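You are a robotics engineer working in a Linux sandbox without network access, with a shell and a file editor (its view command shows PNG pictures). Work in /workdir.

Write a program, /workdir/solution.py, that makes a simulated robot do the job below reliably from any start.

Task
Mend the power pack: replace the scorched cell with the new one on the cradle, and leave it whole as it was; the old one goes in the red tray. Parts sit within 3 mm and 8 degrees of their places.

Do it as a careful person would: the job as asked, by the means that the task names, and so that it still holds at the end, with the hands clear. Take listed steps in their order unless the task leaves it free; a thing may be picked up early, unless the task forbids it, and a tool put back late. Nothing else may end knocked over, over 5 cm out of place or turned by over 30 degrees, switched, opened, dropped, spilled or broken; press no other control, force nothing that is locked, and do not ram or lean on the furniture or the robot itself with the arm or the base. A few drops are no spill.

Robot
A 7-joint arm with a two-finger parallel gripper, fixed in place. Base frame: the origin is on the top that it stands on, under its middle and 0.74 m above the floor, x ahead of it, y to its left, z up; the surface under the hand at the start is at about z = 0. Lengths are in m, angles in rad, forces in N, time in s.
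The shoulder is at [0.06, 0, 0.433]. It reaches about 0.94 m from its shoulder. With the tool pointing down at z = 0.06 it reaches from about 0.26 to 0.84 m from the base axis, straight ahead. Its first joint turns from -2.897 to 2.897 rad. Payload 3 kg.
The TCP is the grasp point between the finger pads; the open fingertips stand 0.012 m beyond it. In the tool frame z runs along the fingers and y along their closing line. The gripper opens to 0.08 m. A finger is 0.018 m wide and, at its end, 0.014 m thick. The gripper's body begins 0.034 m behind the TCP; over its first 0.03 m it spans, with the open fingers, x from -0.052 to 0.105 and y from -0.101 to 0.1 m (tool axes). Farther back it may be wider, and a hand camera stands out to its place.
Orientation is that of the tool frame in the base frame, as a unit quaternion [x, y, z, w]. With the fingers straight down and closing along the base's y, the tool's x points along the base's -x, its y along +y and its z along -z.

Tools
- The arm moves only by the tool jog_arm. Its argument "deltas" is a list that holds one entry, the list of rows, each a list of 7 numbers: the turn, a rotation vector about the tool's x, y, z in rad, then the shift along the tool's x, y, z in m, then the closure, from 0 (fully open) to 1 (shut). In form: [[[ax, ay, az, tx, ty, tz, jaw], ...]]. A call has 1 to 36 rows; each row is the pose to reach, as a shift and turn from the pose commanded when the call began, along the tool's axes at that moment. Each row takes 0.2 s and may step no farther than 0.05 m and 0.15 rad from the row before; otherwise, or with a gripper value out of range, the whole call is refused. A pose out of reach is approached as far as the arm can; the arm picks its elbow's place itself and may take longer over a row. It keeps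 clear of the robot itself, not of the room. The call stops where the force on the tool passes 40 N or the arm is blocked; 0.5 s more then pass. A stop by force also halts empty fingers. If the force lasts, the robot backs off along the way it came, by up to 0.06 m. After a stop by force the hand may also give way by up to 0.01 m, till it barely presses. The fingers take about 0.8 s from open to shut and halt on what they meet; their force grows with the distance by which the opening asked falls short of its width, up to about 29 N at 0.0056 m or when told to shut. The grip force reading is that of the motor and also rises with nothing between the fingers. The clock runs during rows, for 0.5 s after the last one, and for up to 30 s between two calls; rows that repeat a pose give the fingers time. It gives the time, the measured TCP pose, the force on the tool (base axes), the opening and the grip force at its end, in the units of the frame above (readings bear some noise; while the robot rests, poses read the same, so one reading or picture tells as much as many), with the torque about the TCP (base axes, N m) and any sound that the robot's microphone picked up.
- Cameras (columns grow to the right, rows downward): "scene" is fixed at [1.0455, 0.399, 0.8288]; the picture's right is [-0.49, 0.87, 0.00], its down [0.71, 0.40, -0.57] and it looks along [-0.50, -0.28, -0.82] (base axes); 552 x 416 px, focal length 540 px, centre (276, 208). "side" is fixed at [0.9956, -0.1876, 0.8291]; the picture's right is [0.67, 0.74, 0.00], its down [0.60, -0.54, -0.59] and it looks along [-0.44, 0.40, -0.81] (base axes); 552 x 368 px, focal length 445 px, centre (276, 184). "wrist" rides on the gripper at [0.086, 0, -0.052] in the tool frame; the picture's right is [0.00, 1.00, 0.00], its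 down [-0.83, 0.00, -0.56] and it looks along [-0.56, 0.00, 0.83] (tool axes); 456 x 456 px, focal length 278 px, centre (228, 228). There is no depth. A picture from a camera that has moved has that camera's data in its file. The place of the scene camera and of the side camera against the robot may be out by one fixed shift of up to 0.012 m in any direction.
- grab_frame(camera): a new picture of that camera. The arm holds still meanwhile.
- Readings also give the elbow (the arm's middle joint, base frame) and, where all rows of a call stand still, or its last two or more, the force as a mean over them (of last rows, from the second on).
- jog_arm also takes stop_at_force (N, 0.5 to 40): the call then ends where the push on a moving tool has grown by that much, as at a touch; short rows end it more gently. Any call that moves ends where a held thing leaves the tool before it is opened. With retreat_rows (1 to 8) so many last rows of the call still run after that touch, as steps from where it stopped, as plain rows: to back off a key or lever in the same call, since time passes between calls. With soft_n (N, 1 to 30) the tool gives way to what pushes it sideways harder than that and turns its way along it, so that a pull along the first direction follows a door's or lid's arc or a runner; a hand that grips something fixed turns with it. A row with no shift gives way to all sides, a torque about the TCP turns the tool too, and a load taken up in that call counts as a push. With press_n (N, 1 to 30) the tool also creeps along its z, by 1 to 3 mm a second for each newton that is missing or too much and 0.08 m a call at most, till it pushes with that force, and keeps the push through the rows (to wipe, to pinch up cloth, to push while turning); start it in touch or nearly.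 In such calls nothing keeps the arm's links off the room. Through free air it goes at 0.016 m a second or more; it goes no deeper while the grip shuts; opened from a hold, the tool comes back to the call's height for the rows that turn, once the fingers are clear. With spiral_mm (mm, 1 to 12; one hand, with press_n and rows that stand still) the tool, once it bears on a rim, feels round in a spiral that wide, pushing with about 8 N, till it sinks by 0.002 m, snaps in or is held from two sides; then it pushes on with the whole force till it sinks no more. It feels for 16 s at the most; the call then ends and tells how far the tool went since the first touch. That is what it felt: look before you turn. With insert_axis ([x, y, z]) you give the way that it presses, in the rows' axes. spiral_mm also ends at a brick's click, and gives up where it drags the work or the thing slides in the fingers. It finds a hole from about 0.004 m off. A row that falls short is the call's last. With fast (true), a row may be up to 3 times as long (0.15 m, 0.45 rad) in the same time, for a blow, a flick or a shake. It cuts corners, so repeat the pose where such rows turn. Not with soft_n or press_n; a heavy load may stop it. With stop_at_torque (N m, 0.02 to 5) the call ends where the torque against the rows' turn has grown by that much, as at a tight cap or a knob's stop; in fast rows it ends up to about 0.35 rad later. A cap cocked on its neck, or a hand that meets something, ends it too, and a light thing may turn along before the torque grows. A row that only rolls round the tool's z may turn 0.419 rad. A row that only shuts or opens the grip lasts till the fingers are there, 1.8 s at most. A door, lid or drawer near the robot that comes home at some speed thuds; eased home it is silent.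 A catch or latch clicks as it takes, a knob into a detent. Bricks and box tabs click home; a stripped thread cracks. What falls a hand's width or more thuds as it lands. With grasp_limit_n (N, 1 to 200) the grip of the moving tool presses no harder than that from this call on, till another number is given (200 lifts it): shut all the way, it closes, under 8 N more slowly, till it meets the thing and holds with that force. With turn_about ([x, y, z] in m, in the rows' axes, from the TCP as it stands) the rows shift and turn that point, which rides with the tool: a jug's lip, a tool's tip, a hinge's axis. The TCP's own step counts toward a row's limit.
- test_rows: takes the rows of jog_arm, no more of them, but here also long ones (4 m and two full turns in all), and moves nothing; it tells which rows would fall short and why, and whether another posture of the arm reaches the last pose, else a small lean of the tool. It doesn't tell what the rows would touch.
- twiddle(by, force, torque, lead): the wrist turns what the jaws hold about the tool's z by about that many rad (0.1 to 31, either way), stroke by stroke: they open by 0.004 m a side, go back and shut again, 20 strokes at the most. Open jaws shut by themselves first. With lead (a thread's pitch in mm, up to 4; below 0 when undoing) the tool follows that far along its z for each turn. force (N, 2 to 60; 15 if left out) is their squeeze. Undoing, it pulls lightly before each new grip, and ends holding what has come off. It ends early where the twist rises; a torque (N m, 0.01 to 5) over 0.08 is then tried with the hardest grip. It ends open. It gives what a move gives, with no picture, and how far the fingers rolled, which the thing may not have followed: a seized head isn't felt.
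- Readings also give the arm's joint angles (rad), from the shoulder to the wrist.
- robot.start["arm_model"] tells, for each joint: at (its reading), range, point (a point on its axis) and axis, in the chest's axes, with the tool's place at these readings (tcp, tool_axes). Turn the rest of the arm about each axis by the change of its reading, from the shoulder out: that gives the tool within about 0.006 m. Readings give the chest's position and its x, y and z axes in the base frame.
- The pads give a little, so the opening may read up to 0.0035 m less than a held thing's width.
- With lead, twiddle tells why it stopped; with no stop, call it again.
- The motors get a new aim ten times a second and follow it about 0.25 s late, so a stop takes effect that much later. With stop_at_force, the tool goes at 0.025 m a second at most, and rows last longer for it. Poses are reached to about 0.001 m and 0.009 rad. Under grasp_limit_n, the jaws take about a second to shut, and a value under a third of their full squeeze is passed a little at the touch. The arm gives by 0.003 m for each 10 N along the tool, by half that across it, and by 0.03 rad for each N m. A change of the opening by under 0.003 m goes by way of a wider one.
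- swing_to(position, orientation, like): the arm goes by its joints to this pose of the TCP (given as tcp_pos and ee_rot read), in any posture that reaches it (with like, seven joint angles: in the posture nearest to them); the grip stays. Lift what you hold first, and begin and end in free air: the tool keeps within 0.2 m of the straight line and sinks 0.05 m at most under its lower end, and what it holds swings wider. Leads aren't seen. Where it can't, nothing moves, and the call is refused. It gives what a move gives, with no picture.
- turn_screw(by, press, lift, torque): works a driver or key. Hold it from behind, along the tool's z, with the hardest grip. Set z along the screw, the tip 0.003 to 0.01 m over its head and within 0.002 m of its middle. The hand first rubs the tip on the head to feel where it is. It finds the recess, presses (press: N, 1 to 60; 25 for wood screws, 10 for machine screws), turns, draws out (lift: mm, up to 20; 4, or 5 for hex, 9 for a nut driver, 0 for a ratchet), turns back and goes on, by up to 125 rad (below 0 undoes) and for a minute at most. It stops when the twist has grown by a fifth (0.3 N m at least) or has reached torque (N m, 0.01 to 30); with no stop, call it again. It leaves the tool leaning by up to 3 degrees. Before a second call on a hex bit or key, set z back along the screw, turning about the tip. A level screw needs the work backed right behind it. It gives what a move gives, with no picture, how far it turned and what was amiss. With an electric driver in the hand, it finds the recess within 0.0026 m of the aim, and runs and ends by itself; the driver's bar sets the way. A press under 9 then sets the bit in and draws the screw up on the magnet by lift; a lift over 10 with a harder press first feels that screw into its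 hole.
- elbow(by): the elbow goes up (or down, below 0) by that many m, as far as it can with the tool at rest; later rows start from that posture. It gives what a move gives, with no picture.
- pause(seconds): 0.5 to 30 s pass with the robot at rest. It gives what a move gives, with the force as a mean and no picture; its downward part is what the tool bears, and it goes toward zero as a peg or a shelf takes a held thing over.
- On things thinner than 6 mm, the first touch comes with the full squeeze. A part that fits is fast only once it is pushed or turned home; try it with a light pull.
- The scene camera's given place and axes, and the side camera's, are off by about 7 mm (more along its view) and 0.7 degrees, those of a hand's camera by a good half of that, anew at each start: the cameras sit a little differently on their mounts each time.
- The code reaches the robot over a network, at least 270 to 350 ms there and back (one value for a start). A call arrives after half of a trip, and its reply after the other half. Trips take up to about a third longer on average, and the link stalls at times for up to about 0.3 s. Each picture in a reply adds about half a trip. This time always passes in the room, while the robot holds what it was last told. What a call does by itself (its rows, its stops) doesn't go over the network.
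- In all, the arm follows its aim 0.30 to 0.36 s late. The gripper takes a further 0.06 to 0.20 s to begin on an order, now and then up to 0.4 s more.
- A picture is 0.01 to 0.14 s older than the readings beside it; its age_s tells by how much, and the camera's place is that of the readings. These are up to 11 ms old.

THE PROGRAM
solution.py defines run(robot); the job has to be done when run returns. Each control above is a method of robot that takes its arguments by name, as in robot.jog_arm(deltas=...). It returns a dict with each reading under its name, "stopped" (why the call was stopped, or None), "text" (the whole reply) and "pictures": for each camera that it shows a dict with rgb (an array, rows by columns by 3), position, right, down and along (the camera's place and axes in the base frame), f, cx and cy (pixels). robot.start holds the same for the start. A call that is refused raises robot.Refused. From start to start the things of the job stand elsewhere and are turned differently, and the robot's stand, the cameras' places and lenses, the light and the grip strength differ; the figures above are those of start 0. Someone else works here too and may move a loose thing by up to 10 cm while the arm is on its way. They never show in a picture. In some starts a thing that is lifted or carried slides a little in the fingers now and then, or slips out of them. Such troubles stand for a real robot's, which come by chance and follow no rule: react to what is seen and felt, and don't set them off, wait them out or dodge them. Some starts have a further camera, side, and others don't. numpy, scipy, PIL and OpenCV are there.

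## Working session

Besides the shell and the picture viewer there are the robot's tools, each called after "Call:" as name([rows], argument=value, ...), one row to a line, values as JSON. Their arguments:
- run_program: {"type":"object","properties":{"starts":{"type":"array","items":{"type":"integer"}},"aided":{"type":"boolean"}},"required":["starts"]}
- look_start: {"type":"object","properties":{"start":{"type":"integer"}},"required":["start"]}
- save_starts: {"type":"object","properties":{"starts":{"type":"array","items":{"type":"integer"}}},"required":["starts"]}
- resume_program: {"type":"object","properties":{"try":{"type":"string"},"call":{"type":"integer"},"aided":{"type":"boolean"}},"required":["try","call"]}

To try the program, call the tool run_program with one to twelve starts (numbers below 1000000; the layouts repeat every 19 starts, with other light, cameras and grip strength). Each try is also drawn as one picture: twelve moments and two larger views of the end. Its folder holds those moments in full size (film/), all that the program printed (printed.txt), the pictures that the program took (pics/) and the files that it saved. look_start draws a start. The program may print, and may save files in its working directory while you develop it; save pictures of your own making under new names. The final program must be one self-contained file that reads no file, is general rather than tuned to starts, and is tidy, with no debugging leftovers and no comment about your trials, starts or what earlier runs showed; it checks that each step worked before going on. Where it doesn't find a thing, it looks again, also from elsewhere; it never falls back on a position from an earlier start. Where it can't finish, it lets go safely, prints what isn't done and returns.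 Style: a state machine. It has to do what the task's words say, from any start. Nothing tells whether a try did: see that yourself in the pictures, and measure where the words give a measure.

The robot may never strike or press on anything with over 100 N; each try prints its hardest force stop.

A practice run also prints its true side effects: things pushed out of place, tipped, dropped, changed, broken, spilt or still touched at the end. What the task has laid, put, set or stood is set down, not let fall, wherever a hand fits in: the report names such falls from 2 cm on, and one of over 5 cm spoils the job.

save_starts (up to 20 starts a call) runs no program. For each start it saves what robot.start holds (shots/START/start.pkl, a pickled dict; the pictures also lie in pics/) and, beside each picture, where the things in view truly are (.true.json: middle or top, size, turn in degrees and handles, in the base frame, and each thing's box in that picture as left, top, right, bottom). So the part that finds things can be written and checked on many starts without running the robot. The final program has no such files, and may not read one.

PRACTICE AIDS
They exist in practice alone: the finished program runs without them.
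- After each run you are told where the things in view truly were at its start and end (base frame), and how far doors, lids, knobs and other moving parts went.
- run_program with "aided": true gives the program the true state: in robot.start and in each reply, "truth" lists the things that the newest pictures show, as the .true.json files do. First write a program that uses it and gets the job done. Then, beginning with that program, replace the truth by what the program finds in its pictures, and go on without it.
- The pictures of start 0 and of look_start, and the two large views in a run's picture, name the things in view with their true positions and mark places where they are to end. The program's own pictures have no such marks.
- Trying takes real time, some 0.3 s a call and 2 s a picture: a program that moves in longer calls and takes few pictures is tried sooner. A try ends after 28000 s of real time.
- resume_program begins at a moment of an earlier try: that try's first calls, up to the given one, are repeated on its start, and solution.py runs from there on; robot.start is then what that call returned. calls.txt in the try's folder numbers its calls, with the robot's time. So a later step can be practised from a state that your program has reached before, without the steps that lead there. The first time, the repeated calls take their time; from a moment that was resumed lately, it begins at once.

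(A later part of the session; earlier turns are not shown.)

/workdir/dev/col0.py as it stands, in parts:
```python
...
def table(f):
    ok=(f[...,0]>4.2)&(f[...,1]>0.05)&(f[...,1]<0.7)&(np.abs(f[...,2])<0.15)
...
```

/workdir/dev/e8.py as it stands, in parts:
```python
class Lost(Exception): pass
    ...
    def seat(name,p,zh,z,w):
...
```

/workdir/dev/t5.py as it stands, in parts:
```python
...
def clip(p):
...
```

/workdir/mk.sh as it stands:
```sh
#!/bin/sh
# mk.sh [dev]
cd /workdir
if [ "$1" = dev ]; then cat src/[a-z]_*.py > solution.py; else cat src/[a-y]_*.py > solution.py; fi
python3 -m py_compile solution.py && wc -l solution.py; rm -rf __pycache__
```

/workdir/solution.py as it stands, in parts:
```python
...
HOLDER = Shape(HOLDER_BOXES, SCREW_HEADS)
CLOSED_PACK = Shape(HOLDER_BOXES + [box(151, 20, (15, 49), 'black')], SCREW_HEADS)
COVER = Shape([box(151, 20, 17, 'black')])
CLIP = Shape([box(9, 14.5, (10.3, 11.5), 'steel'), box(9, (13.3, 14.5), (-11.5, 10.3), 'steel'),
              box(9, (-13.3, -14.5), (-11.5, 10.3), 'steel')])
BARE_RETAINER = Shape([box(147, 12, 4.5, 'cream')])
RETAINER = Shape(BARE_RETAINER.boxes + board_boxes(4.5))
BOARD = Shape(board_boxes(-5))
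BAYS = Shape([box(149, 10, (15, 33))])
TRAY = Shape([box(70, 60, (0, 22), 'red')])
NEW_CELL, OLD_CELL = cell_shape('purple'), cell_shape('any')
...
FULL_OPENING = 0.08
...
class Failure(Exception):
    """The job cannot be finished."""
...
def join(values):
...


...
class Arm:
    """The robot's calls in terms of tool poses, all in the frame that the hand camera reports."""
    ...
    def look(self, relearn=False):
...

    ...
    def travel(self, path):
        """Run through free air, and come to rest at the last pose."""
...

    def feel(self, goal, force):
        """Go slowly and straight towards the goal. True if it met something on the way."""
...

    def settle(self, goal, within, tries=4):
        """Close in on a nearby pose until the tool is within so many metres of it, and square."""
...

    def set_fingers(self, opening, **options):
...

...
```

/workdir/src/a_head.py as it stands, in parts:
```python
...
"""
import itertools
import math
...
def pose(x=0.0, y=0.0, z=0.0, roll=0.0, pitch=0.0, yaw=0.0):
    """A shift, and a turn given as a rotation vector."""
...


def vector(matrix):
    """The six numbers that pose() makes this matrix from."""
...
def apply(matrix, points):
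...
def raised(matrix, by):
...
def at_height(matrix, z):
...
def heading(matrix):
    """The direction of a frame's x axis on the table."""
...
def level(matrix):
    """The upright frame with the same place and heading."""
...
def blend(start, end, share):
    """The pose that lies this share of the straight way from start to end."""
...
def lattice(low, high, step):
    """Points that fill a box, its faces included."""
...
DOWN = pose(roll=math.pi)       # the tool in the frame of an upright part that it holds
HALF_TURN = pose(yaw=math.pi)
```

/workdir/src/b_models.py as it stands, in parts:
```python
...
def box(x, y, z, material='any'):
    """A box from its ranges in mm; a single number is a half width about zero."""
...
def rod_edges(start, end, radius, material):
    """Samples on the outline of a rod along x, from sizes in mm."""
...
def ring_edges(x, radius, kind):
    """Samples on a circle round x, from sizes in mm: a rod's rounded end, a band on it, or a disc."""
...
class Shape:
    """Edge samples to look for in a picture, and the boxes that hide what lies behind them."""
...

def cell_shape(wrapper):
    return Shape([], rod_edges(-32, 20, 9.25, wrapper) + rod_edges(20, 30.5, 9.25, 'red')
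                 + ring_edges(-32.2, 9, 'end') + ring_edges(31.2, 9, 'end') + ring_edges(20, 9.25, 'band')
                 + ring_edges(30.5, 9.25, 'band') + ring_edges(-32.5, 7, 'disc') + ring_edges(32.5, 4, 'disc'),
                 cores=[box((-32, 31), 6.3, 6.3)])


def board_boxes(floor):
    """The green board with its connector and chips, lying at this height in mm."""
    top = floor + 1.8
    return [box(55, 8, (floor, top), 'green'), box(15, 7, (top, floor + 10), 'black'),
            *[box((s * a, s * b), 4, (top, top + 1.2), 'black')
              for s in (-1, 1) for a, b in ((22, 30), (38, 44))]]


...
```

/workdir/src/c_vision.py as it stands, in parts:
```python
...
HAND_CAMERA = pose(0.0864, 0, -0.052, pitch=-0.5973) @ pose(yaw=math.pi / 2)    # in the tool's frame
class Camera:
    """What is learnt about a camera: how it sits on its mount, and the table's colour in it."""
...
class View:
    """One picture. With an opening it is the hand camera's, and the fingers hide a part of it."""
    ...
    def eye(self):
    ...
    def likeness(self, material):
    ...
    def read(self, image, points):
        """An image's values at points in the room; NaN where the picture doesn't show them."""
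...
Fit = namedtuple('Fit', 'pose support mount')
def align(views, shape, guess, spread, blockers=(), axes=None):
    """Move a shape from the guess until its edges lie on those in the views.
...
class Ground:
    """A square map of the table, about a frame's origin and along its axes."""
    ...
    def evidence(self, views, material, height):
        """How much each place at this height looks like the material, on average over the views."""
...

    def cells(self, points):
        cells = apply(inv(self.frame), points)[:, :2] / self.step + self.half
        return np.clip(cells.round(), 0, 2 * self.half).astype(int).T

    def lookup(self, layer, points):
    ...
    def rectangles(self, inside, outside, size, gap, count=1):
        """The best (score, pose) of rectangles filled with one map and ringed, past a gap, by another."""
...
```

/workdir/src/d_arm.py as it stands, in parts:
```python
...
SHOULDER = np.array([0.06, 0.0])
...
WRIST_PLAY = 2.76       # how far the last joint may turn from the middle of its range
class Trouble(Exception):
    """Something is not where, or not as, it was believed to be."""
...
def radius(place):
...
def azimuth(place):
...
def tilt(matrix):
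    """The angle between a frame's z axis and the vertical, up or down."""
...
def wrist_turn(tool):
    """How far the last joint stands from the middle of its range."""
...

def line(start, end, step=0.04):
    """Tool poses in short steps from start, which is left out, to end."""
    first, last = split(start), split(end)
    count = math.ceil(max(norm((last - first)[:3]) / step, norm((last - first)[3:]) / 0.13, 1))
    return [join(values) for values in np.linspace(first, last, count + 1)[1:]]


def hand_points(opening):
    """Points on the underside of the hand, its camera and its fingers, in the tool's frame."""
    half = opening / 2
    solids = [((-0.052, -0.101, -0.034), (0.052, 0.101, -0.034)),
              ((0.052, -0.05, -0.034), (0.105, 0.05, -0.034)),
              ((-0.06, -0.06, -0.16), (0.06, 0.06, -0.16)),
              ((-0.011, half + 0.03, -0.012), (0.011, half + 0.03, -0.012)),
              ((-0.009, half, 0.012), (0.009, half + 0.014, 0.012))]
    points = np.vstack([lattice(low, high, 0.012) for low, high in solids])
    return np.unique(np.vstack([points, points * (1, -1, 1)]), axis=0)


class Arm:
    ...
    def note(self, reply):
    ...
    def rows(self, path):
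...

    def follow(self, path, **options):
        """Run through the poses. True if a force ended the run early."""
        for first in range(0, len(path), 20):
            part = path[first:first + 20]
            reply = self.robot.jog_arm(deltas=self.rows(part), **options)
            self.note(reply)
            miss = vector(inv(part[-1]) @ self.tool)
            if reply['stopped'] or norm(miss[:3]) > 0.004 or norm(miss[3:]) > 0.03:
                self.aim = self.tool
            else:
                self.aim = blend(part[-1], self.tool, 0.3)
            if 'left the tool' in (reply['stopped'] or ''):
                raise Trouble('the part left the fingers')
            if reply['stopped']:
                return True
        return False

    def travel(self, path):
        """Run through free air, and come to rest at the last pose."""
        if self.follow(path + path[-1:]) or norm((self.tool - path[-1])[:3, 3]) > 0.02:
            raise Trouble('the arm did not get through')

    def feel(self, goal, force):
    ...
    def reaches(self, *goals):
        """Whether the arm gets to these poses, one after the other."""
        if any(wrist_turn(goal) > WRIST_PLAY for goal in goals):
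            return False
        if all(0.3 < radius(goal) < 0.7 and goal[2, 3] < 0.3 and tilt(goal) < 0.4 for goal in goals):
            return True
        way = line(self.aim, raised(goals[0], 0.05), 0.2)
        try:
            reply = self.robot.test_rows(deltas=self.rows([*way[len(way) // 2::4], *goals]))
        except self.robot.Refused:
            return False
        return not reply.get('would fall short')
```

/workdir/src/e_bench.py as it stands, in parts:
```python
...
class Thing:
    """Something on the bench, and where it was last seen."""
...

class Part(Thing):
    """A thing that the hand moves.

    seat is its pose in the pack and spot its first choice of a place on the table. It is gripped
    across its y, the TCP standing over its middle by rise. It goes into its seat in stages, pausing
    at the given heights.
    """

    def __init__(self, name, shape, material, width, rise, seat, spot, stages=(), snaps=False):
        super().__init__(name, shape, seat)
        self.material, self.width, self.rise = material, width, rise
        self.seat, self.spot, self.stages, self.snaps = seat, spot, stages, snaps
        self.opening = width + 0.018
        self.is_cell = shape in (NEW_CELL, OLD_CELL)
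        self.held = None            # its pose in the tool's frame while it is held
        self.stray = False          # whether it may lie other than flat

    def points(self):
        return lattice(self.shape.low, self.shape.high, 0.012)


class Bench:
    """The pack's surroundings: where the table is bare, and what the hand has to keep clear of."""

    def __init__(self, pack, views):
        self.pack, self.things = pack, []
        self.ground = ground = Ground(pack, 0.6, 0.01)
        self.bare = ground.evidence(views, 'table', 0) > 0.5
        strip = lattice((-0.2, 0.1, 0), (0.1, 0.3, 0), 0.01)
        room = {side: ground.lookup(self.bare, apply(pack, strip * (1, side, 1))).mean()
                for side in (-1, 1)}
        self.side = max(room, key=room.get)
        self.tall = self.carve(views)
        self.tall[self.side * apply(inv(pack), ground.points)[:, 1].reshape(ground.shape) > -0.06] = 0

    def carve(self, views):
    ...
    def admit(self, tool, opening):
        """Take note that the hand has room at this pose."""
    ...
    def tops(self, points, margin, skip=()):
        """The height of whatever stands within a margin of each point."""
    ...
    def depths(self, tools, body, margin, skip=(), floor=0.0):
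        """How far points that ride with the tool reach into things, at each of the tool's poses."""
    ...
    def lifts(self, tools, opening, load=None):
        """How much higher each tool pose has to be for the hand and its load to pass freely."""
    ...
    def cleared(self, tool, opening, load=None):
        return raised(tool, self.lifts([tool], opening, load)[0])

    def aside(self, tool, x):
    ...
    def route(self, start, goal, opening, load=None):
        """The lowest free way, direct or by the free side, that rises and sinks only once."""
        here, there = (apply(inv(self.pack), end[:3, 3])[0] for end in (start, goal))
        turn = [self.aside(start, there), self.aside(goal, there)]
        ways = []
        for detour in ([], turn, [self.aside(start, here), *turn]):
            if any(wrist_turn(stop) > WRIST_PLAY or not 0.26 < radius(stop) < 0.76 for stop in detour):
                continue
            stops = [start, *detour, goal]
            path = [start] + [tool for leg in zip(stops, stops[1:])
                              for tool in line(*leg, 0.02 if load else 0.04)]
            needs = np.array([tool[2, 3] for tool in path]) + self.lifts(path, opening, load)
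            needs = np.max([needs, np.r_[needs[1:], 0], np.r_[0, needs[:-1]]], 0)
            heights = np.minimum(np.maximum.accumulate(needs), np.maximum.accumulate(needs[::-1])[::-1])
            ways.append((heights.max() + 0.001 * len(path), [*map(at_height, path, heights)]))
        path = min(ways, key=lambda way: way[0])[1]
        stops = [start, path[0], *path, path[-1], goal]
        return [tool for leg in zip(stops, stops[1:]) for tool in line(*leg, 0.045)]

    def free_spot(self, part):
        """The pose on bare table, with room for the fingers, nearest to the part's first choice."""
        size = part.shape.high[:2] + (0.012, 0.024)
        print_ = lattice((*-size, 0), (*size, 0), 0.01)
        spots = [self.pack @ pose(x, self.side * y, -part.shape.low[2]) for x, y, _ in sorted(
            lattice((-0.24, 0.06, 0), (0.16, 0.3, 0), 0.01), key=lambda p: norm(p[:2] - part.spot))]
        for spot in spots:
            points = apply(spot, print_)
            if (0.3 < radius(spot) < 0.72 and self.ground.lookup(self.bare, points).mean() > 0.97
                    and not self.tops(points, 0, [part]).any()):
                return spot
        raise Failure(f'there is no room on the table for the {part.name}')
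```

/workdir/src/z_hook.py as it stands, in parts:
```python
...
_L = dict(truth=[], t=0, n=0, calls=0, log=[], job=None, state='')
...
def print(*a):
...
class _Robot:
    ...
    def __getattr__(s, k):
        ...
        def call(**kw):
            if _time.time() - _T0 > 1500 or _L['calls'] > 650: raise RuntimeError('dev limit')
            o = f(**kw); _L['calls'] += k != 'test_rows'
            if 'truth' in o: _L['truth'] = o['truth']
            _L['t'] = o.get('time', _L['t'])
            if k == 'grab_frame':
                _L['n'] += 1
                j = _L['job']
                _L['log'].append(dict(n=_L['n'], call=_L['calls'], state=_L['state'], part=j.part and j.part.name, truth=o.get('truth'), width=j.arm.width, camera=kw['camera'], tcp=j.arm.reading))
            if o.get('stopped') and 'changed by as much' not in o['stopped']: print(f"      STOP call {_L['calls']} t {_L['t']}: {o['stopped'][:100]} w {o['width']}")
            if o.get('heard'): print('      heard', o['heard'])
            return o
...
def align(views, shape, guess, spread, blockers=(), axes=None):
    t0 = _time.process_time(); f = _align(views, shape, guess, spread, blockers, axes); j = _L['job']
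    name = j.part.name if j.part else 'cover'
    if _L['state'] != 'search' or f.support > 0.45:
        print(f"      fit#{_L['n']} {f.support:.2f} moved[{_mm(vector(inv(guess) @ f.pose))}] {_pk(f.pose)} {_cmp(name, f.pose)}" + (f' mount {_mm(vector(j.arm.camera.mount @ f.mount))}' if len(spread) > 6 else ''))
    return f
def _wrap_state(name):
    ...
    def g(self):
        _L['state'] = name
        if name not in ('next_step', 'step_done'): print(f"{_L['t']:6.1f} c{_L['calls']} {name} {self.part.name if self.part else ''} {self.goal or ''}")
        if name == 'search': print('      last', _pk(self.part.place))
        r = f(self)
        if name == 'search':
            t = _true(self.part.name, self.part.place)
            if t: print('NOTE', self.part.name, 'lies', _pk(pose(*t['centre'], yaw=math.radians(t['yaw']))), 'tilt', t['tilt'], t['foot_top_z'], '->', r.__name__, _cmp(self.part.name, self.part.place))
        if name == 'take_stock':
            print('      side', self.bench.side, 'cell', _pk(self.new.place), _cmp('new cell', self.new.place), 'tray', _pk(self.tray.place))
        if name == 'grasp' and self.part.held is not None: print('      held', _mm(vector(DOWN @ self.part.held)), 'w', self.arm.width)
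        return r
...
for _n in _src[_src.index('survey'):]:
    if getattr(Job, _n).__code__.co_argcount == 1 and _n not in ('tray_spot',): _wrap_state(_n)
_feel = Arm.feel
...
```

```bash
cd /workdir && python3 - <<'E'
import re
def sub(f,a,b,c=1):
    s=open(f).read(); assert s.count(a)>=1,(f,a); open(f,'w').write(s.replace(a,b) if c==0 else s.replace(a,b,c))
m='src/b_models.py'
s=open(m).read()
i=s.index('def cell_shape'); j=s.index('def board_boxes')
s=s[:i]+'''def cell_shape(wrapper):
    rings = ((-32.7, 9.4, 'end'), (30.9, 9.4, 'end'), (20, 9.4, 'band'), (30.5, 9.4, 'band'),
             (-33.2, 7, 'disc'), (32.4, 4.1, 'disc'))
    return Shape([], rod_edges(-32, 20, 9.4, wrapper) + rod_edges(20, 30.5, 9.4, 'red')
                 + [edge for ring in rings for edge in ring_edges(*ring)], cores=[box((-32, 30), 6.3, 6.3)])


'''+s[j:]
s=s.replace("for a, b in ((22, 30), (38, 44))","for a, b in ((22, 29), (37, 43))")
open(m,'w').write(s)

a='src/d_arm.py'
sub(a,'''def line(start''','''def slack(tool):
    """How far the elbow and the wrist stand from their limits, in metres at the hand."""
    lean = math.asin(tool[:2, 2] @ (tool[:2, 3] - SHOULDER) / radius(tool))
    out = radius(tool) - 0.207 * math.sin(lean) - 0.088 * math.cos(lean)
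    down = 0.433 - tool[2, 3] + 0.207 * tool[2, 2] + 0.088 * math.sin(lean)
    span = math.hypot(out, down)
    forearm = math.atan2(out, down) - math.acos(min((span ** 2 + 0.0476) / (0.786 * span), 1)) - 0.212
    return min(span - 0.212, 0.714 - span, 0.2 * (forearm - lean + 0.576), out)


def within_reach(tool):
    """The pose itself, or the nearest one farther out or in that the arm reaches."""
    away = np.array([math.cos(azimuth(tool)), math.sin(azimuth(tool))])
    shifted = (pose(*shift * away) @ tool for shift in sorted(np.arange(-40, 41) * 0.005, key=abs))
    return next((place for place in shifted if slack(place) > 0), tool)


def line(start''')
sub(a,'''    solids = [((-0.052, -0.101, -0.034), (0.052, 0.101, -0.034)),
              ((0.052, -0.05, -0.034), (0.105, 0.05, -0.034)),
              ((-0.06, -0.06, -0.16), (0.06, 0.06, -0.16)),
              ((-0.011, half + 0.03, -0.012), (0.011, half + 0.03, -0.012)),
''','''    solids = [((-0.035, -0.09, -0.034), (0.035, 0.09, -0.034)),
              ((-0.052, -0.101, -0.043), (0.052, 0.101, -0.043)),
              ((0.04, -0.05, -0.034), (0.105, 0.05, -0.034)),
              ((-0.06, -0.06, -0.16), (0.06, 0.06, -0.16)),
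              ((-0.011, half + 0.03, -0.012), (0.011, half + 0.03, -0.012)),
''')
s=open(a).read()
i=s.index('    def follow'); j=s.index('    def travel')
s=s[:i]+'''    def follow(self, path, **options):
        """Run through the poses. True if the run ended early."""
        for first in range(0, len(path), 20):
            part = line(self.aim, path[first], 0.045) + path[first + 1:first + 20]
            reply = self.robot.jog_arm(deltas=self.rows(part), **options)
            self.note(reply)
            miss = vector(inv(part[-1]) @ self.tool)
            miss = max(norm(miss[:3]), 0.13 * norm(miss[3:]))
            self.aim = self.tool if reply['stopped'] or miss > 0.004 else blend(part[-1], self.tool, 0.3)
            if 'left the tool' in (reply['stopped'] or ''):
                raise Trouble('the part left the fingers')
            if reply['stopped'] or miss > 0.025:
                return True
        return False

'''+s[j:]
s=s.replace('''        if self.follow(path + path[-1:]) or norm((self.tool - path[-1])[:3, 3]) > 0.02:
            raise Trouble('the arm did not get through')
''','''        if self.follow(path + path[-1:]):
            raise Trouble('the arm did not get through')

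    def rise(self, by):
        self.follow(line(self.aim, within_reach(raised(self.aim, by)), 0.02))
''')
s=s.replace('''        if any(wrist_turn(goal) > WRIST_PLAY for goal in goals):
            return False
        if all(0.3 < radius(goal) < 0.7 and goal[2, 3] < 0.3 and tilt(goal) < 0.4 for goal in goals):
''','''        if any(wrist_turn(goal) > WRIST_PLAY or slack(goal) < 0 for goal in goals):
            return False
        if all(slack(goal) > 0.015 and tilt(goal) < 0.35 for goal in goals):
''')
s=s.replace("way = line(self.aim, raised(goals[0], 0.05), 0.2)","way = [within_reach(tool) for tool in line(self.aim, raised(goals[0], 0.05), 0.2)]")
open(a,'w').write(s)

b='src/e_bench.py'
sub(b,'''        self.tall[self.side * apply(inv(pack), ground.points)[:, 1].reshape(ground.shape) > -0.06] = 0
''','''        free_side = self.side * apply(inv(pack), ground.points)[:, 1] > -0.06
        under_arm = norm(ground.points[:, :2] - SHOULDER, axis=1) < 0.22
        self.tall[(free_side | under_arm).reshape(ground.shape)] = 0
''')
sub(b,'''        return raised(tool, self.lifts([tool], opening, load)[0])
''','''        """The nearest pose over this one that is free and in reach."""
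        for _ in range(2):
            tool = within_reach(raised(tool, self.lifts([tool], opening, load)[0]))
        return tool
''')
sub(b,'''            if any(wrist_turn(stop) > WRIST_PLAY or not 0.26 < radius(stop) < 0.76 for stop in detour):
                continue
            stops = [start, *detour, goal]
            path = [start] + [tool for leg in zip(stops, stops[1:])
''','''            if any(wrist_turn(stop) > WRIST_PLAY or slack(stop) < 0 for stop in detour):
                continue
            stops = [start, *detour, goal]
            path = [start] + [within_reach(tool) for leg in zip(stops, stops[1:])
''')
sub(b,'''        stops = [start, path[0], *path, path[-1], goal]
''','''        stops = [start, *map(within_reach, [path[0], *path, path[-1]]), goal]
''')
s=open(b).read()
i=s.index('    def free_spot')
s=s[:i]+'''    def free_spots(self, part, lying):
        """Places for a held part lying this way, on bare table with room for the hand, best first."""
        extent = apply(lying, part.shape.corners)
        footprint = lattice(*[(*bound[:2], 0) for bound in (extent.min(0) - 0.012, extent.max(0) + 0.012)],
                            0.01)
        hand = hand_points(part.opening)
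        for x, y, _ in sorted(lattice((-0.24, 0.06, 0), (0.16, 0.3, 0), 0.01),
                              key=lambda point: norm(point[:2] - part.spot)):
            spot = self.pack @ pose(x, self.side * y, -extent[:, 2].min())
            points = apply(spot, footprint)
            if (self.ground.lookup(self.bare, points).mean() > 0.97 and not self.tops(points, 0, [part]).any()
                    and self.depths([spot @ lying @ inv(part.held)], hand, 0.006, [part], -1)[0] < 0.0):
                yield spot @ lying
'''
open(b,'w').write(s)
E
grep -n "floor" src/e_bench.py
```

```text
83:    def depths(self, tools, body, margin, skip=(), floor=0.0):
86:        depths = np.maximum(self.tops(points, margin, skip), floor) - points[:, 2]
```

```bash
cd /workdir && cp -r src dev/src_v1 && python3 - <<'E'
def sub(f,a,b):
    s=open(f).read(); assert s.count(a)==1,(f,a,s.count(a)); open(f,'w').write(s.replace(a,b))
b='src/e_bench.py'
sub(b,"hand, 0.006, [part], -1)[0] < 0.0):","hand, 0.006, [part])[0] < 0.004):")
s=open(b).read()
i=s.index('class Part(Thing)'); j=s.index('class Bench')
s=s[:i]+'''# How each kind of part is handled. It is gripped across its y, where the fingers read its width, with
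# the TCP over its middle by rise. faces are the ways in which it can lie, the best first. It goes
# into its seat in stages, pausing at the given heights.
Kind = namedtuple('Kind', 'name shape material width rise faces stages snaps')
UPRIGHT, ON_END, UPSIDE_DOWN = np.eye(4), pose(pitch=-math.pi / 2), pose(pitch=math.pi)
BAR_FACES = (UPRIGHT, pose(roll=math.pi / 2), DOWN)
CLIP_FACES = (UPRIGHT, ON_END, ON_END @ pose(yaw=math.pi / 2), UPSIDE_DOWN)
KINDS = {kind.name: kind for kind in (
    Kind('cover', COVER, 'black', 0.0396, 0.006, BAR_FACES, (0.007,), True),
    Kind('clip', CLIP, 'steel', 0.0285, 0.0075, CLIP_FACES, (0.024, 0.012, 0.006), True),
    Kind('board', BOARD, 'green', 0.0155, 0.0075, BAR_FACES, (0.007,), False),
    Kind('retainer', RETAINER, 'cream', 0.0233, 0.0083, BAR_FACES, (0.009,), False),
    Kind('new cell', NEW_CELL, 'purple', 0.0174, 0.0075, (UPRIGHT,), (0.02,), False),
    Kind('scorched cell', OLD_CELL, 'red', 0.0174, 0.0075, (UPRIGHT,), (), False))}
LEANS = (-0.42, 0.85)       # how far the hand can pitch with its fingertips on the table


class Part(Thing):
    """A thing that the hand moves. seat is its pose in the pack, spot its first choice on the table."""

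    def __init__(self, name, seat, spot, at='seat'):
        self.kind = KINDS[name]
        super().__init__(name, self.kind.shape, seat)
        self.seat, self.spot = seat, spot
        self.at = at                # 'seat', 'aside', 'tray', or None if it is in no proper place
        self.face = UPRIGHT         # the way in which it lies
        self.held = None            # its pose in the tool's frame while it is held
        self.leads = []             # places to look at if it is not known just how it lies
        self.is_cell = name.endswith('cell')

    def points(self):
        return lattice(self.shape.low, self.shape.high, 0.012)

    def extent(self, lying):
        """The low and the high corner of the room that it takes up when it is turned this way."""
        turned = apply(lying, self.shape.corners)
        return turned.min(0), turned.max(0)

    @property
    def width(self):
        return self.kind.width if abs(self.face[1, 1]) > 0.5 else np.ptp(self.extent(self.face), 0)[1]

    @property
    def opening(self):
        return self.width + 0.018

    def laying(self, held):
        """The best face that the hand can lay it on with this hold: its rank, and the turn to let go in.

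        The turn may fall short of the face by as much as the part will then topple by itself.
        """
        for rank, face in enumerate(self.kind.faces):
            for variant in (face, face @ HALF_TURN):
                up = held[:3, :3] @ variant[2, :3]
                needed = math.atan2(up[0], -up[2])
                pitch = np.clip(needed, *LEANS)
                if math.hypot(needed - pitch, up[1]) < 0.45:
                    turn = DOWN @ pose(pitch=pitch) @ pose(0, 0, 0, *vector(held)[3:])
                    return rank, pose(yaw=-heading(turn @ inv(variant))) @ turn
        return len(self.kind.faces), DOWN @ pose(0, 0, 0, *vector(held)[3:])


'''+s[j:]
i=s.index('    def free_spots')
s=s[:i]+'''    def free_spots(self, part, lying):
        """Poses for a held part turned this way, on bare table with room for the hand, the best first."""
        low, high = part.extent(lying)
        footprint = lattice((*low[:2] - 0.012, 0), (*high[:2] + 0.012, 0), 0.01)
        hand = hand_points(part.opening)
        for x, y, _ in sorted(lattice((-0.24, 0.06, 0), (0.16, 0.3, 0), 0.01),
                              key=lambda point: norm(point[:2] - part.spot)):
            spot = self.pack @ pose(x, self.side * y, -low[2])
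            points = apply(spot, footprint)
            if (self.ground.lookup(self.bare, points).mean() > 0.97 and not self.tops(points, 0, [part]).any()
                    and self.depths([spot @ lying @ inv(part.held)], hand, 0.006, [part])[0] < 0.004):
                yield spot @ lying
'''
open(b,'w').write(s)

c='src/c_vision.py'
sub(c,'''    def cells(self, points):''','''    def covered(self, views):
        """How surely each place is hidden by something in all the views that show it."""
        layers = np.array([v.read(1 - v.likeness('table'), self.points + (0, 0, 0.003)) for v in views])
        return np.nan_to_num(np.fmin.reduce(layers) * (np.isfinite(layers).sum(0) > 1)).reshape(self.shape)

    def cells(self, points):''')
E
cat > src/f_job.py <<'E'


# --------------------------------------------------------------------------------------------- job

BAY_PLACES = (-0.1065, -0.0355, 0.0355, 0.1065)
MOST_STATES, MOST_SETBACKS = 400, 25
FOUND = 0.55            # the share of a part's edges that a picture has to show where it is expected
RECOGNISED = 0.66       # the same where it is not


def overhead(place, height, turn=0.0, back=0.0):
    """A tool pose that has the camera look down on a place from the robot's side, turned by so much."""
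    spot = pose(*place[:2, 3], height, yaw=azimuth(place) + math.pi + turn) @ pose(back)
    return within_reach(spot @ DOWN @ pose(pitch=0.3) @ pose(*-HAND_CAMERA[:3, 3]))


def apart(shape, first, second):
    """The farthest that a corner of a shape moves from one pose to another."""
    return norm(apply(first, shape.corners) - apply(second, shape.corners), axis=1).max()


def share_of(views, material, points):
    """How much these points in the room look like a material."""
    values = np.concatenate([view.read(view.likeness(material), points) for view in views])
    return np.nansum(values) / max(np.isfinite(values).sum(), 1)


def red_end_first(views, place):
    """A cell's pose, turned end for end if its red band lies behind."""
    band = lattice((0.023, -0.003, 0.008), (0.029, 0.003, 0.008), 0.002)
    return max((place, place @ HALF_TURN), key=lambda way: share_of(views, 'red', apply(way, band)))


def squared(held):
    """The pose that a thing takes between flat pads: centred, and with its y along their closing line."""
    across = held[:3, 1] * np.sign(held[1, 1])
    result = pose(0, 0, 0, *np.cross(across, (0, 1, 0))) @ held
    result[:3, 3] = held[:3, 3] * (1, 0, 1)
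    return result


class Job:
    """The state machine. Each state is a method that returns the next state."""

    def __init__(self, robot):
        self.robot, self.arm = robot, Arm(robot)
        self.bench = self.part = self.goal = None
        self.plan = []
        self.setbacks = self.misses = self.searches = 0

    def run(self):
        state = self.survey
        for _ in range(MOST_STATES):
            try:
                state = state()
            except (Trouble, self.robot.Refused) as trouble:
                print(f'Setback: {trouble}.')
                self.setbacks += 1
                state = self.recover if self.setbacks < MOST_SETBACKS else self.give_up
            except Failure as failure:
                print(f'Stopping: {failure}.')
                state = self.give_up
            if state in (None, self.give_up):
                break
        if state:
            self.give_up()

    # ---- helpers

    def load(self):
        return self.part if self.part and self.part.held is not None else None

    def go(self, goal):
        """Take the hand, and its load, to the goal or as near over it as is free."""
        arm, bench, load = self.arm, self.bench, self.load()
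        arm.travel(bench.route(arm.aim, bench.cleared(goal, arm.opening, load), arm.opening, load))

    def look_from(self, tool):
        self.go(tool)
        return self.arm.look()

    def look_round(self, place, height):
        """Three views of a place, from different sides."""
        if not self.load():
            self.arm.opening = FULL_OPENING
        return [self.look_from(overhead(place, height, turn, 0.45 * height)) for turn in (-0.9, 0.2, 1.3)]

    def look_over(self, part, grip):
        """A view from just over a grip that shows the part's near end well."""
        self.arm.opening = FULL_OPENING
        return self.look_from(raised(grip, 0.07) @ pose(max(part.shape.high[0] - 0.06, 0)))

    def blockers(self, part):
        return [(thing.shape, thing.place) for thing in self.bench.things
                if thing not in (part, self.bays, self.tray) and thing.place is not None]

    def is_twin(self, part, place):
        """Whether another thing of the part's shape is known to lie at this place."""
        others = [other.place for other, _ in self.plan if other is not part and other.place is not None
                  and (other.kind is part.kind or other.is_cell and part.is_cell)]
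        if part.is_cell:
            bays = [self.bench.pack @ pose(x, 0, 0.024) for x in BAY_PLACES]
            others += [bay for bay in bays if norm((bay - part.seat)[:3, 3]) > 0.01]
        return any(norm((other - place)[:3, 3]) < 0.012 for other in others)

    def in_tray(self, place):
        return (abs(apply(inv(self.tray.place), place[:3, 3])) < (0.065, 0.055, 0.018)).all()

    def choose_grip(self, part):
        """The tool pose for gripping a part that is in reach, has room, and suits the part's goal."""
        frame, (low, high) = part.place @ inv(part.face), part.extent(part.face)
        upright = part.face is UPRIGHT
        rise = part.kind.rise if upright else max(low[2] + 0.016, high[2] - 0.011)
        flipped = (part.seat[:3, 0] @ self.bench.pack[:3, 0]) < 0
        grips, costs = [], []
        for turn, pitch in itertools.product((0, math.pi), (0, -0.15, 0.15, -0.3, 0.3, 0.45, 0.6, *LEANS)):
            lean = pose(yaw=turn) @ DOWN @ pose(pitch=pitch)
            cost = 3 * abs(pitch) + 5 * part.laying(inv(lean) @ part.face)[0] + 0.2 * (bool(turn) != flipped)
            for roll, shift in itertools.product((0, -0.15, 0.15) if part.is_cell else (0,), (0, -1, 1, -2, 2)):
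                shift *= min(high[0] / 4, 0.012)
                grips.append(frame @ pose(shift, 0, rise + 0.003 * upright * abs(pitch), roll=roll) @ lean)
                costs.append(cost + 2 * abs(roll) + 25 * abs(shift))
        if part.at != 'seat':
            depths = self.bench.depths(grips, hand_points(part.opening), 0.002, [part, self.bays])
            costs += 1000 * np.clip(depths - 0.001, 0, 0.02)
        for index in np.argsort(costs):
            if self.arm.reaches(raised(grips[index], 0.025), grips[index]):
                return grips[index]
        raise Failure(f'the {part.name} is out of reach')

    def table_spot(self, part):
        """A free pose on the table for the held part that the arm reaches."""
        lying = part.laying(part.held)[1]
        usual = 0 if (lying @ inv(part.held))[0, 0] > 0 or lying[2, 2] < 0.5 else math.pi
        for turn in usual + np.array([0, -0.5, 0.5, 1]) * math.pi:
            for spot in itertools.islice(self.bench.free_spots(part, pose(yaw=turn) @ lying), 0, 120, 8):
                tool = spot @ inv(part.held)
                if self.arm.reaches(raised(tool, 0.03), tool):
                    return spot
        raise Failure(f'there is no room on the table for the {part.name}')

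    def tray_spot(self, part):
        """A pose in the tray for the held cell that the arm reaches."""
        inward = pose(*self.tray.place[:3, 3], yaw=azimuth(self.tray.place) + math.pi)
        ahead = HALF_TURN if part.held[0, 0] < 0 else UPRIGHT
        for shift, lean in ((0, 0), (0.012, 0), (0.022, 0), (0.02, 0.15), (0.02, 0.3), (0.02, 0.5)):
            spot = inward @ pose(shift, 0, 0.013 + 0.03 * lean, pitch=lean) @ ahead
            tool = spot @ inv(part.held)
            if self.arm.reaches(raised(tool, 0.03), raised(tool, -0.006)):
                return spot
        raise Failure('the tray is out of reach')

    def find_tray(self, views, around):
        ground = Ground(around, 0.5, 0.004)
        score, place = ground.rectangles(ground.evidence(views, 'red', 0.015),
                                         ground.evidence(views, 'table', 0), (0.14, 0.12), 0.01)[0]
        if score > 0.25:
            self.tray.place = place

    def check_hold(self):
        """See how the part sits between the fingers."""
        arm, part = self.arm, self.part
        view = arm.look()
        if abs(arm.width - part.width) > 0.003:
            raise Trouble(f'the {part.name} is not in the fingers')
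        along = 0.006 if part is not self.cover else 0      # the cover's ends are out of sight
        fit = align([view], part.shape, arm.tool @ part.held, (along, 0.0005, 0.01, 0.003, 0.2, 0.003),
                    self.blockers(part), arm.tool @ pose(*part.held[:3, 3]))
        if fit.support > FOUND:
            part.held = inv(arm.tool) @ fit.pose
        part.place = arm.tool @ part.held
        return view

    def let_go(self):
        arm, part = self.arm, self.part
        part.place, part.held = arm.tool @ part.held, None
        arm.set_fingers(part.opening)
        arm.rise(0.04)

    # ---- states

    def survey(self):
        """Find the pack, and map the table round it from above."""
        arm = self.arm
        views = [View(picture, Camera()) for name, picture in self.robot.start['pictures'].items()
                 if name != 'wrist']
        ground = Ground(pose(*SHOULDER), 0.8, 0.005)
        seen = views + [arm.first_view]
        pack = ground.rectangles(ground.evidence(seen, 'black', 0.035), ground.evidence(seen, 'table', 0),
                                 (0.31, 0.045), 0.035)[0][1]
        if pack[:2, 0] @ (SHOULDER - pack[:2, 3]) < 0:
            pack = pack @ HALF_TURN
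        arm.opening = FULL_OPENING
        arm.travel(line(arm.aim, at_height(arm.aim, 0.39)))
        above = []
        for x, y in ((0.15, -0.17), (-0.05, -0.17), (-0.05, 0.24), (0.15, 0.22)):
            arm.travel(line(arm.aim, overhead(pack @ pose(x, y), 0.47)))
            above.append(arm.look(relearn=not above))
        fit = align(above, CLOSED_PACK, pack, (0.03, 0.03, 0, 0, 0, 0.07))
        self.bench = Bench(fit.pose, above + views)
        self.overview = above
        return self.calibrate

    def calibrate(self):
        """Learn the pack's exact pose and the hand camera's seat on its mount from close views."""
        camera, bench = self.arm.camera, self.bench
        across = bench.side * 1.3
        views = [self.look_from(bench.pack @ pose(x, bench.side * y, z, yaw=turn) @ DOWN)
                 for x, y, z, turn in ((0.05, 0, 0.25, 0), (0.08, 0.03, 0.15, across),
                                       (-0.1, 0.03, 0.15, across), (-0.17, 0, 0.11, 0), (0.105, 0, 0.11, 0))]
        fits = []
        for depth in (0, -0.008, 0.008):
            fit, camera.mount = Fit(bench.pack, 0, None), pose(z=depth)
            for shift, turn in ((0.008, 0.015), (0.002, 0.005)):
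                fit = align(views, CLOSED_PACK, fit.pose, (shift, shift, 0, 0, 0, turn, *[shift] * 3, *[turn] * 3))
                camera.mount = camera.mount @ fit.mount
            fits.append(fit._replace(mount=camera.mount))
        bench.pack, support, camera.mount = max(fits, key=lambda fit: fit.support)
        if support < RECOGNISED:
            raise Trouble('the pack is not where it seemed to be')
        return self.take_stock

    def take_stock(self):
        """List the parts and their goals, and find the new cell and the tray."""
        bench, pack = self.bench, self.bench.pack
        self.old, self.new = Part('scorched cell', None, (-0.2, 0.1)), Part('new cell', None, (-0.2, 0.1), 'aside')
        self.retainer = Part('retainer', pack @ pose(z=0.0315), (-0.01, 0.082))
        self.board = Part('board', pack @ pose(z=0.041), (-0.2, 0.16))
        self.clips = [Part('clip', pack @ pose(x, 0, 0.0265), (x / 2, 0.14)) for x in (0.1065, -0.1065)]
        self.cover = Part('cover', pack @ pose(z=0.032), (-0.02, 0.205))
        self.board.place = None         # it rides on the retainer, whose shape includes it
        self.plan = [(self.old, 'tray')]
        self.plan += [(part, 'seat') for part in (self.new, self.retainer, self.board, *self.clips, self.cover)]
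        self.bays, self.tray = Thing('cells', BAYS, pack), Thing('tray', TRAY)
        bench.things = [Thing('holder', HOLDER, pack), self.bays, self.tray, *(part for part, _ in self.plan)]
        self.find_tray(self.overview, pack)
        if self.tray.place is None:
            raise Trouble('the tray is nowhere to be seen')
        ground = Ground(pack, 0.5, 0.004)
        spots = ground.rectangles(ground.evidence(self.overview, 'purple', 0.012),
                                  ground.evidence(self.overview, 'table', 0), (0.052, 0.014), 0.016, 2)
        self.new.leads = [raised(spot, 0.009) for _, spot in spots]
        self.new.place = self.new.leads[0]
        return self.next_step

    def next_step(self):
        """Take up the first part that is not at its goal, after all that belongs over it is out of the way."""
        waiting = [index for index, (part, goal) in enumerate(self.plan) if part.at != goal]
        if not waiting:
            return self.finish
        over = [part for part, _ in self.plan[waiting[0] + 1:]
                if part.at != 'aside' and part.place is not None]
        self.part, self.goal = (over[-1], 'aside') if over else self.plan[waiting[0]]
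        self.searches = 0
        if self.part.seat is None:
            return self.inspect_cells if self.part is self.old else self.read_polarity
        return self.identify if self.part.leads else self.locate

    def inspect_cells(self):
        """The scorched cell is the one that has lost its purple."""
        pack = self.bench.pack
        views = [self.look_from(pack @ pose(x, 0, 0.14) @ DOWN) for x in (0.08, -0.06)]
        top = lattice((-0.018, -0.003, 0.032), (0.018, 0.003, 0.032), 0.002)
        shares = sorted((share_of(views, 'purple', apply(pack @ pose(x), top)), x) for x in BAY_PLACES)
        if shares[0][0] > 0.7 * shares[1][0]:
            raise Trouble('no one cell stands out as scorched')
        self.old.seat = self.old.place = red_end_first(views, pack @ pose(shares[0][1], 0, 0.024))
        return self.next_step

    def read_polarity(self):
        """The new cell's red end goes to the red plus mark in the empty bay."""
        bay = self.old.seat
        view = self.look_from(self.bench.pack @ pose((inv(self.bench.pack) @ bay)[0, 3], 0, 0.1) @ DOWN)
        mark = lattice((0.015, -0.005, -0.0085), (0.024, 0.005, -0.0085), 0.001)
        shares = [share_of([view], 'red', apply(way, mark)) for way in (bay, bay @ HALF_TURN)]
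        self.new.seat = bay @ HALF_TURN if shares[1] > shares[0] + 0.2 else bay
        return self.next_step

    def locate(self):
        """Look at the part from just over its grip."""
        part = self.part
        view = self.look_over(part, self.choose_grip(part))
        fit = align([view], part.shape, part.place, (0.006, 0.006, 0, 0, 0, 0.05), self.blockers(part),
                    level(part.place @ inv(part.face)))
        if fit.support < FOUND:
            part.leads = [part.place @ inv(part.face)]
            return self.identify
        part.place = fit.pose
        return self.grasp

    def grasp(self):
        arm, bench, part = self.arm, self.bench, self.part
        grip = self.choose_grip(part)
        bench.admit(grip, part.opening)
        arm.opening = part.opening
        self.go(grip)
        arm.settle(within_reach(at_height(grip, arm.aim[2, 3])), 0.0012)
        if arm.feel(grip, 6) and arm.tool[2, 3] > grip[2, 3] + 0.003:
            raise Trouble(f'the fingers met something over the {part.name}')
        arm.settle(grip, 0.001, 2)
        arm.set_fingers(0.0)
        if abs(arm.width - part.width) > 0.002:
            raise Trouble(f'the fingers did not close on the {part.name}')
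        part.held = squared(inv(arm.tool) @ part.place @ inv(part.face)) @ part.face
        part.at = None
        return self.lift

    def lift(self):
        arm, part = self.arm, self.part
        top = self.bench.cleared(arm.aim, arm.width, part)
        if part.kind.snaps and arm.follow(line(arm.aim, raised(arm.aim, 0.006), 0.003)):
            raise Trouble(f'the {part.name} does not come off')
        arm.travel(line(arm.aim, top, 0.02))
        self.check_hold()
        return self.carry

    def carry(self):
        """Take the part to just over its goal; or to the table, if it has to be gripped afresh for that."""
        part = self.part
        if self.goal == 'seat':
            tool = part.seat @ inv(part.held)
            if (tool[2, 2] > -math.cos(0.17) or part.is_cell and abs(part.held[0, 3]) > 0.012
                    or not self.arm.reaches(tool)):
                self.goal = 'aside'
        self.target = (part.seat if self.goal == 'seat' else
                       self.table_spot(part) if self.goal == 'aside' else self.tray_spot(part))
        tool = self.target @ inv(part.held)
        self.bench.admit(tool, part.opening)
        self.go(tool)
        return self.insert if self.goal == 'seat' else self.set_down

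    def set_down(self):
        """Lower the part until the table or the tray bears it."""
        arm, part = self.arm, self.part
        view = self.check_hold()
        floor = apply(at_height(level(self.target), 0.004), lattice((-0.035, -0.03, 0), (0.035, 0.03, 0), 0.005))
        if self.goal == 'tray' and share_of([view], 'red', floor) < 0.5:
            return self.seek_tray
        tool = self.target @ inv(part.held)
        arm.feel(raised(tool, -0.012), 3)
        if arm.tool[2, 3] > tool[2, 3] + 0.008:
            arm.rise(0.02)
            if self.goal == 'tray':
                return self.seek_tray
            self.bench.things.append(Thing('obstacle', part.shape, self.target))
            raise Trouble(f'something lies under the {part.name}')
        self.let_go()
        if self.goal == 'tray' or part.is_cell or self.target[2, 2] < 0.999 or part.face is not UPRIGHT:
            part.leads = [part.place]
        else:
            part.place = at_height(level(part.place), self.target[2, 3])
        part.at = 'aside'
        return self.next_step

    def seek_tray(self):
        """The tray has been moved: find it again."""
        self.find_tray(self.look_round(self.tray.place, 0.32), self.tray.place)
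        raise Trouble('the tray was not under the hand')

    def insert(self):
        """Lower the part into its seat, squaring it up at each stage."""
        arm, part, retainer = self.arm, self.part, self.retainer
        view, aside = self.check_hold(), 0.0
        if part in self.clips:      # its legs have to pass the retainer, wherever that lies
            fit = align([view], retainer.shape, retainer.place, (0.002, 0.003, 0.002, 0.3, 0, 0.01),
                        self.blockers(retainer))
            top = inv(part.seat) @ fit.pose @ pose(z=0.004)
            aside = top[1, 3] - top[0, 3] * top[1, 0] / top[0, 0]
            if fit.support < FOUND or abs(aside) > 0.003 or tilt(top) > 0.2:
                retainer.at, retainer.leads, self.goal = None, [retainer.place], 'aside'
                raise Trouble('the retainer has shifted')
        tool, start = part.seat @ inv(part.held), arm.aim[2, 3]
        arm.sounds = ''
        for height in part.kind.stages:
            stage = part.seat @ pose(0, aside * (height > 0.01), height) @ inv(part.held)
            if arm.feel(stage, 4):
                break
            arm.settle(stage, 0.0005)
        else:
            arm.feel(raised(tool, -0.004), 8)
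        if 'snap' in arm.sounds if part.kind.snaps else arm.tool[2, 3] < tool[2, 3] + 0.004:
            self.let_go()
            return self.verify
        arm.travel(line(arm.aim, at_height(tool, start + 0.004), 0.02))
        self.misses += 1
        if self.misses % 3 == 0:
            self.goal = 'aside'
        raise Trouble(f'the {part.name} did not go in')

    def verify(self):
        """See that the part lies in its seat."""
        part = self.part
        view = self.look_over(part, at_height(level(self.arm.aim), part.seat[2, 3] + part.kind.rise) @ DOWN)
        fit = align([view], part.shape, part.seat, (0.003, 0.003, 0.002, 0, 0.01, 0.02), self.blockers(part))
        if fit.support < FOUND or apart(part.shape, fit.pose, part.seat) > 0.006:
            raise Trouble(f'the {part.name} is not in its seat')
        part.place, part.at, self.misses = at_height(level(fit.pose), part.seat[2, 3]), 'seat', 0
        return self.next_step

    def recover(self):
        """Go on with the part if it is still held; if not, back away and look for it."""
        arm, part = self.arm, self.part
        if part is None:
            return self.survey
        if self.load():
            if abs(arm.width - part.width) < 0.003:
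                return self.lift
            part.place, part.held = arm.tool @ part.held, None
        if arm.width > 0.004:
            arm.set_fingers(min(max(arm.width + 0.008, arm.opening), FULL_OPENING))
        arm.rise(0.04)
        if part.place is None or part.seat is None:
            return self.next_step
        return self.identify if part.leads else self.search

    def search(self):
        """Look round the part's last known place for what may be it, from higher up each time."""
        bench, part = self.bench, self.part
        self.searches += 1
        if self.searches > 4:
            raise Failure(f'the {part.name} is nowhere to be seen')
        height = 0.18 + 0.06 * self.searches
        last = at_height(level(part.place @ inv(part.face)), -part.shape.low[2])
        part.place, part.face, part.at = last, UPRIGHT, None
        views = self.look_round(last, height)
        ground = Ground(last, height + part.shape.high[0], 0.003)
        free = (bench.tops(ground.points, 0.004, [part]) == 0) & bench.ground.lookup(bench.bare, ground.points)
        spots = []
        for inside in (ground.covered(views) * free.reshape(ground.shape),
                       ground.evidence(views, part.kind.material, 0.02)):
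            spots += ground.rectangles(inside, 1 - inside, 2 * part.shape.high[:2], 0.01, 3)
        for score, spot in sorted(spots, key=lambda spot: -spot[0]):
            if score > 0.1 and all(norm((spot - lead)[:2, 3]) > 0.015 for lead in part.leads):
                part.leads.append(spot)
        part.leads.append(last)
        return self.identify

    def identify(self):
        """Look closely at the likeliest lead, and try the part there in each way that it can lie."""
        bench, part = self.bench, self.part
        lead = level(part.leads[0])
        views = self.look_round(lead, 0.15 + 0.6 * part.shape.high[0])
        part.leads.pop(0)
        turns = np.arange(0, 360, 30 if part in self.clips else 180)
        fits = []
        for face, turn in itertools.product(part.kind.faces, np.radians(turns)):
            frame = at_height(lead @ pose(yaw=turn), -part.extent(face)[0][2])
            frame = raised(frame, min(np.median(bench.tops(apply(frame @ face, part.points()), 0, [part])), 0.04))
            spread = (0.02, 0.015, 0.01, 0 if part.is_cell else 0.2, 0.15, 0.3)
            fit = align(views, part.shape, frame @ face, spread, self.blockers(part), frame)
            if not self.is_twin(part, fit.pose):
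                fits.append((fit, face))
        fit, face = max(fits, key=lambda entry: entry[0].support, default=(Fit(lead, 0, None), UPRIGHT))
        if fit.support < RECOGNISED:
            return self.identify if part.leads else self.search
        frame, resting = fit.pose @ inv(face), -part.extent(face)[0][2]
        if part.is_cell:
            frame = level(frame) @ pose(pitch=-math.asin(frame[2, 0]))
        if apart(part.shape, frame, at_height(level(frame), resting)) < 0.004:
            frame = at_height(level(frame), resting)
        part.place, part.face, part.leads = frame @ face, face, []
        if part is self.old and self.in_tray(part.place):
            part.at = 'tray'
            return self.next_step
        return self.locate

    def finish(self):
        self.arm.rise(0.06)
        print('The pack is mended.')

    def give_up(self):
        """Set down what is held, back away, and say what is left to do."""
        arm, self.goal = self.arm, 'aside'
        mishaps = (Trouble, Failure, self.robot.Refused)
        with contextlib.suppress(*mishaps):
            if self.load():
                self.lift()()
        with contextlib.suppress(*mishaps):
            if self.load():
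                arm.feel(at_height(arm.aim, 0.01), 3)
            arm.set_fingers(min(arm.width + 0.018, FULL_OPENING))
            arm.rise(0.08)
        left = [f'the {part.name} is not in its {goal}' for part, goal in self.plan if part.at != goal]
        print(f'Not done: {"; ".join(left) or "the pack is untouched"}.')


def run(robot):
    Job(robot).run()
E
sed -i 's/^import itertools/import contextlib\nimport itertools/' src/a_head.py
python3 - <<'E'
f='/workdir/src/z_hook.py'; s=open(f).read()
s=s.replace("if _L['state'] != 'search' or f.support > 0.45:","if _L['state'] != 'identify' or f.support > 0.6:")
s=s.replace("    name = j.part.name if j.part else 'cover'\n","    name = 'retainer' if shape in (RETAINER, BARE_RETAINER) else j.part.name if j.part else 'cover'\n")
s=s.replace("if name not in ('next_step', 'step_done'):","if name not in ('next_step',):")
s=s.replace("""        if name == 'search':
            t = _true""","""        if name == 'search': print('      leads', *map(_pk, self.part.leads))
        if name == 'search' or name == 'identify' and self.searches and r.__name__ == 'locate':
            t = _true""")
s=s.replace("and _n not in ('tray_spot',)","")
s=s.replace("_L['calls'] > 650","_L['calls'] > 900").replace("> 1500 or","> 2000 or")
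s=s.replace("            if k == 'grab_frame':","            if k == 'test_rows': print('      test_rows short', o.get('would fall short'))\n            if k == 'grab_frame':")
open(f,'w').write(s)
E
./mk.sh dev; python3 -m pyflakes solution.py 2>/dev/null | head
```

```text
1398 solution.py
```

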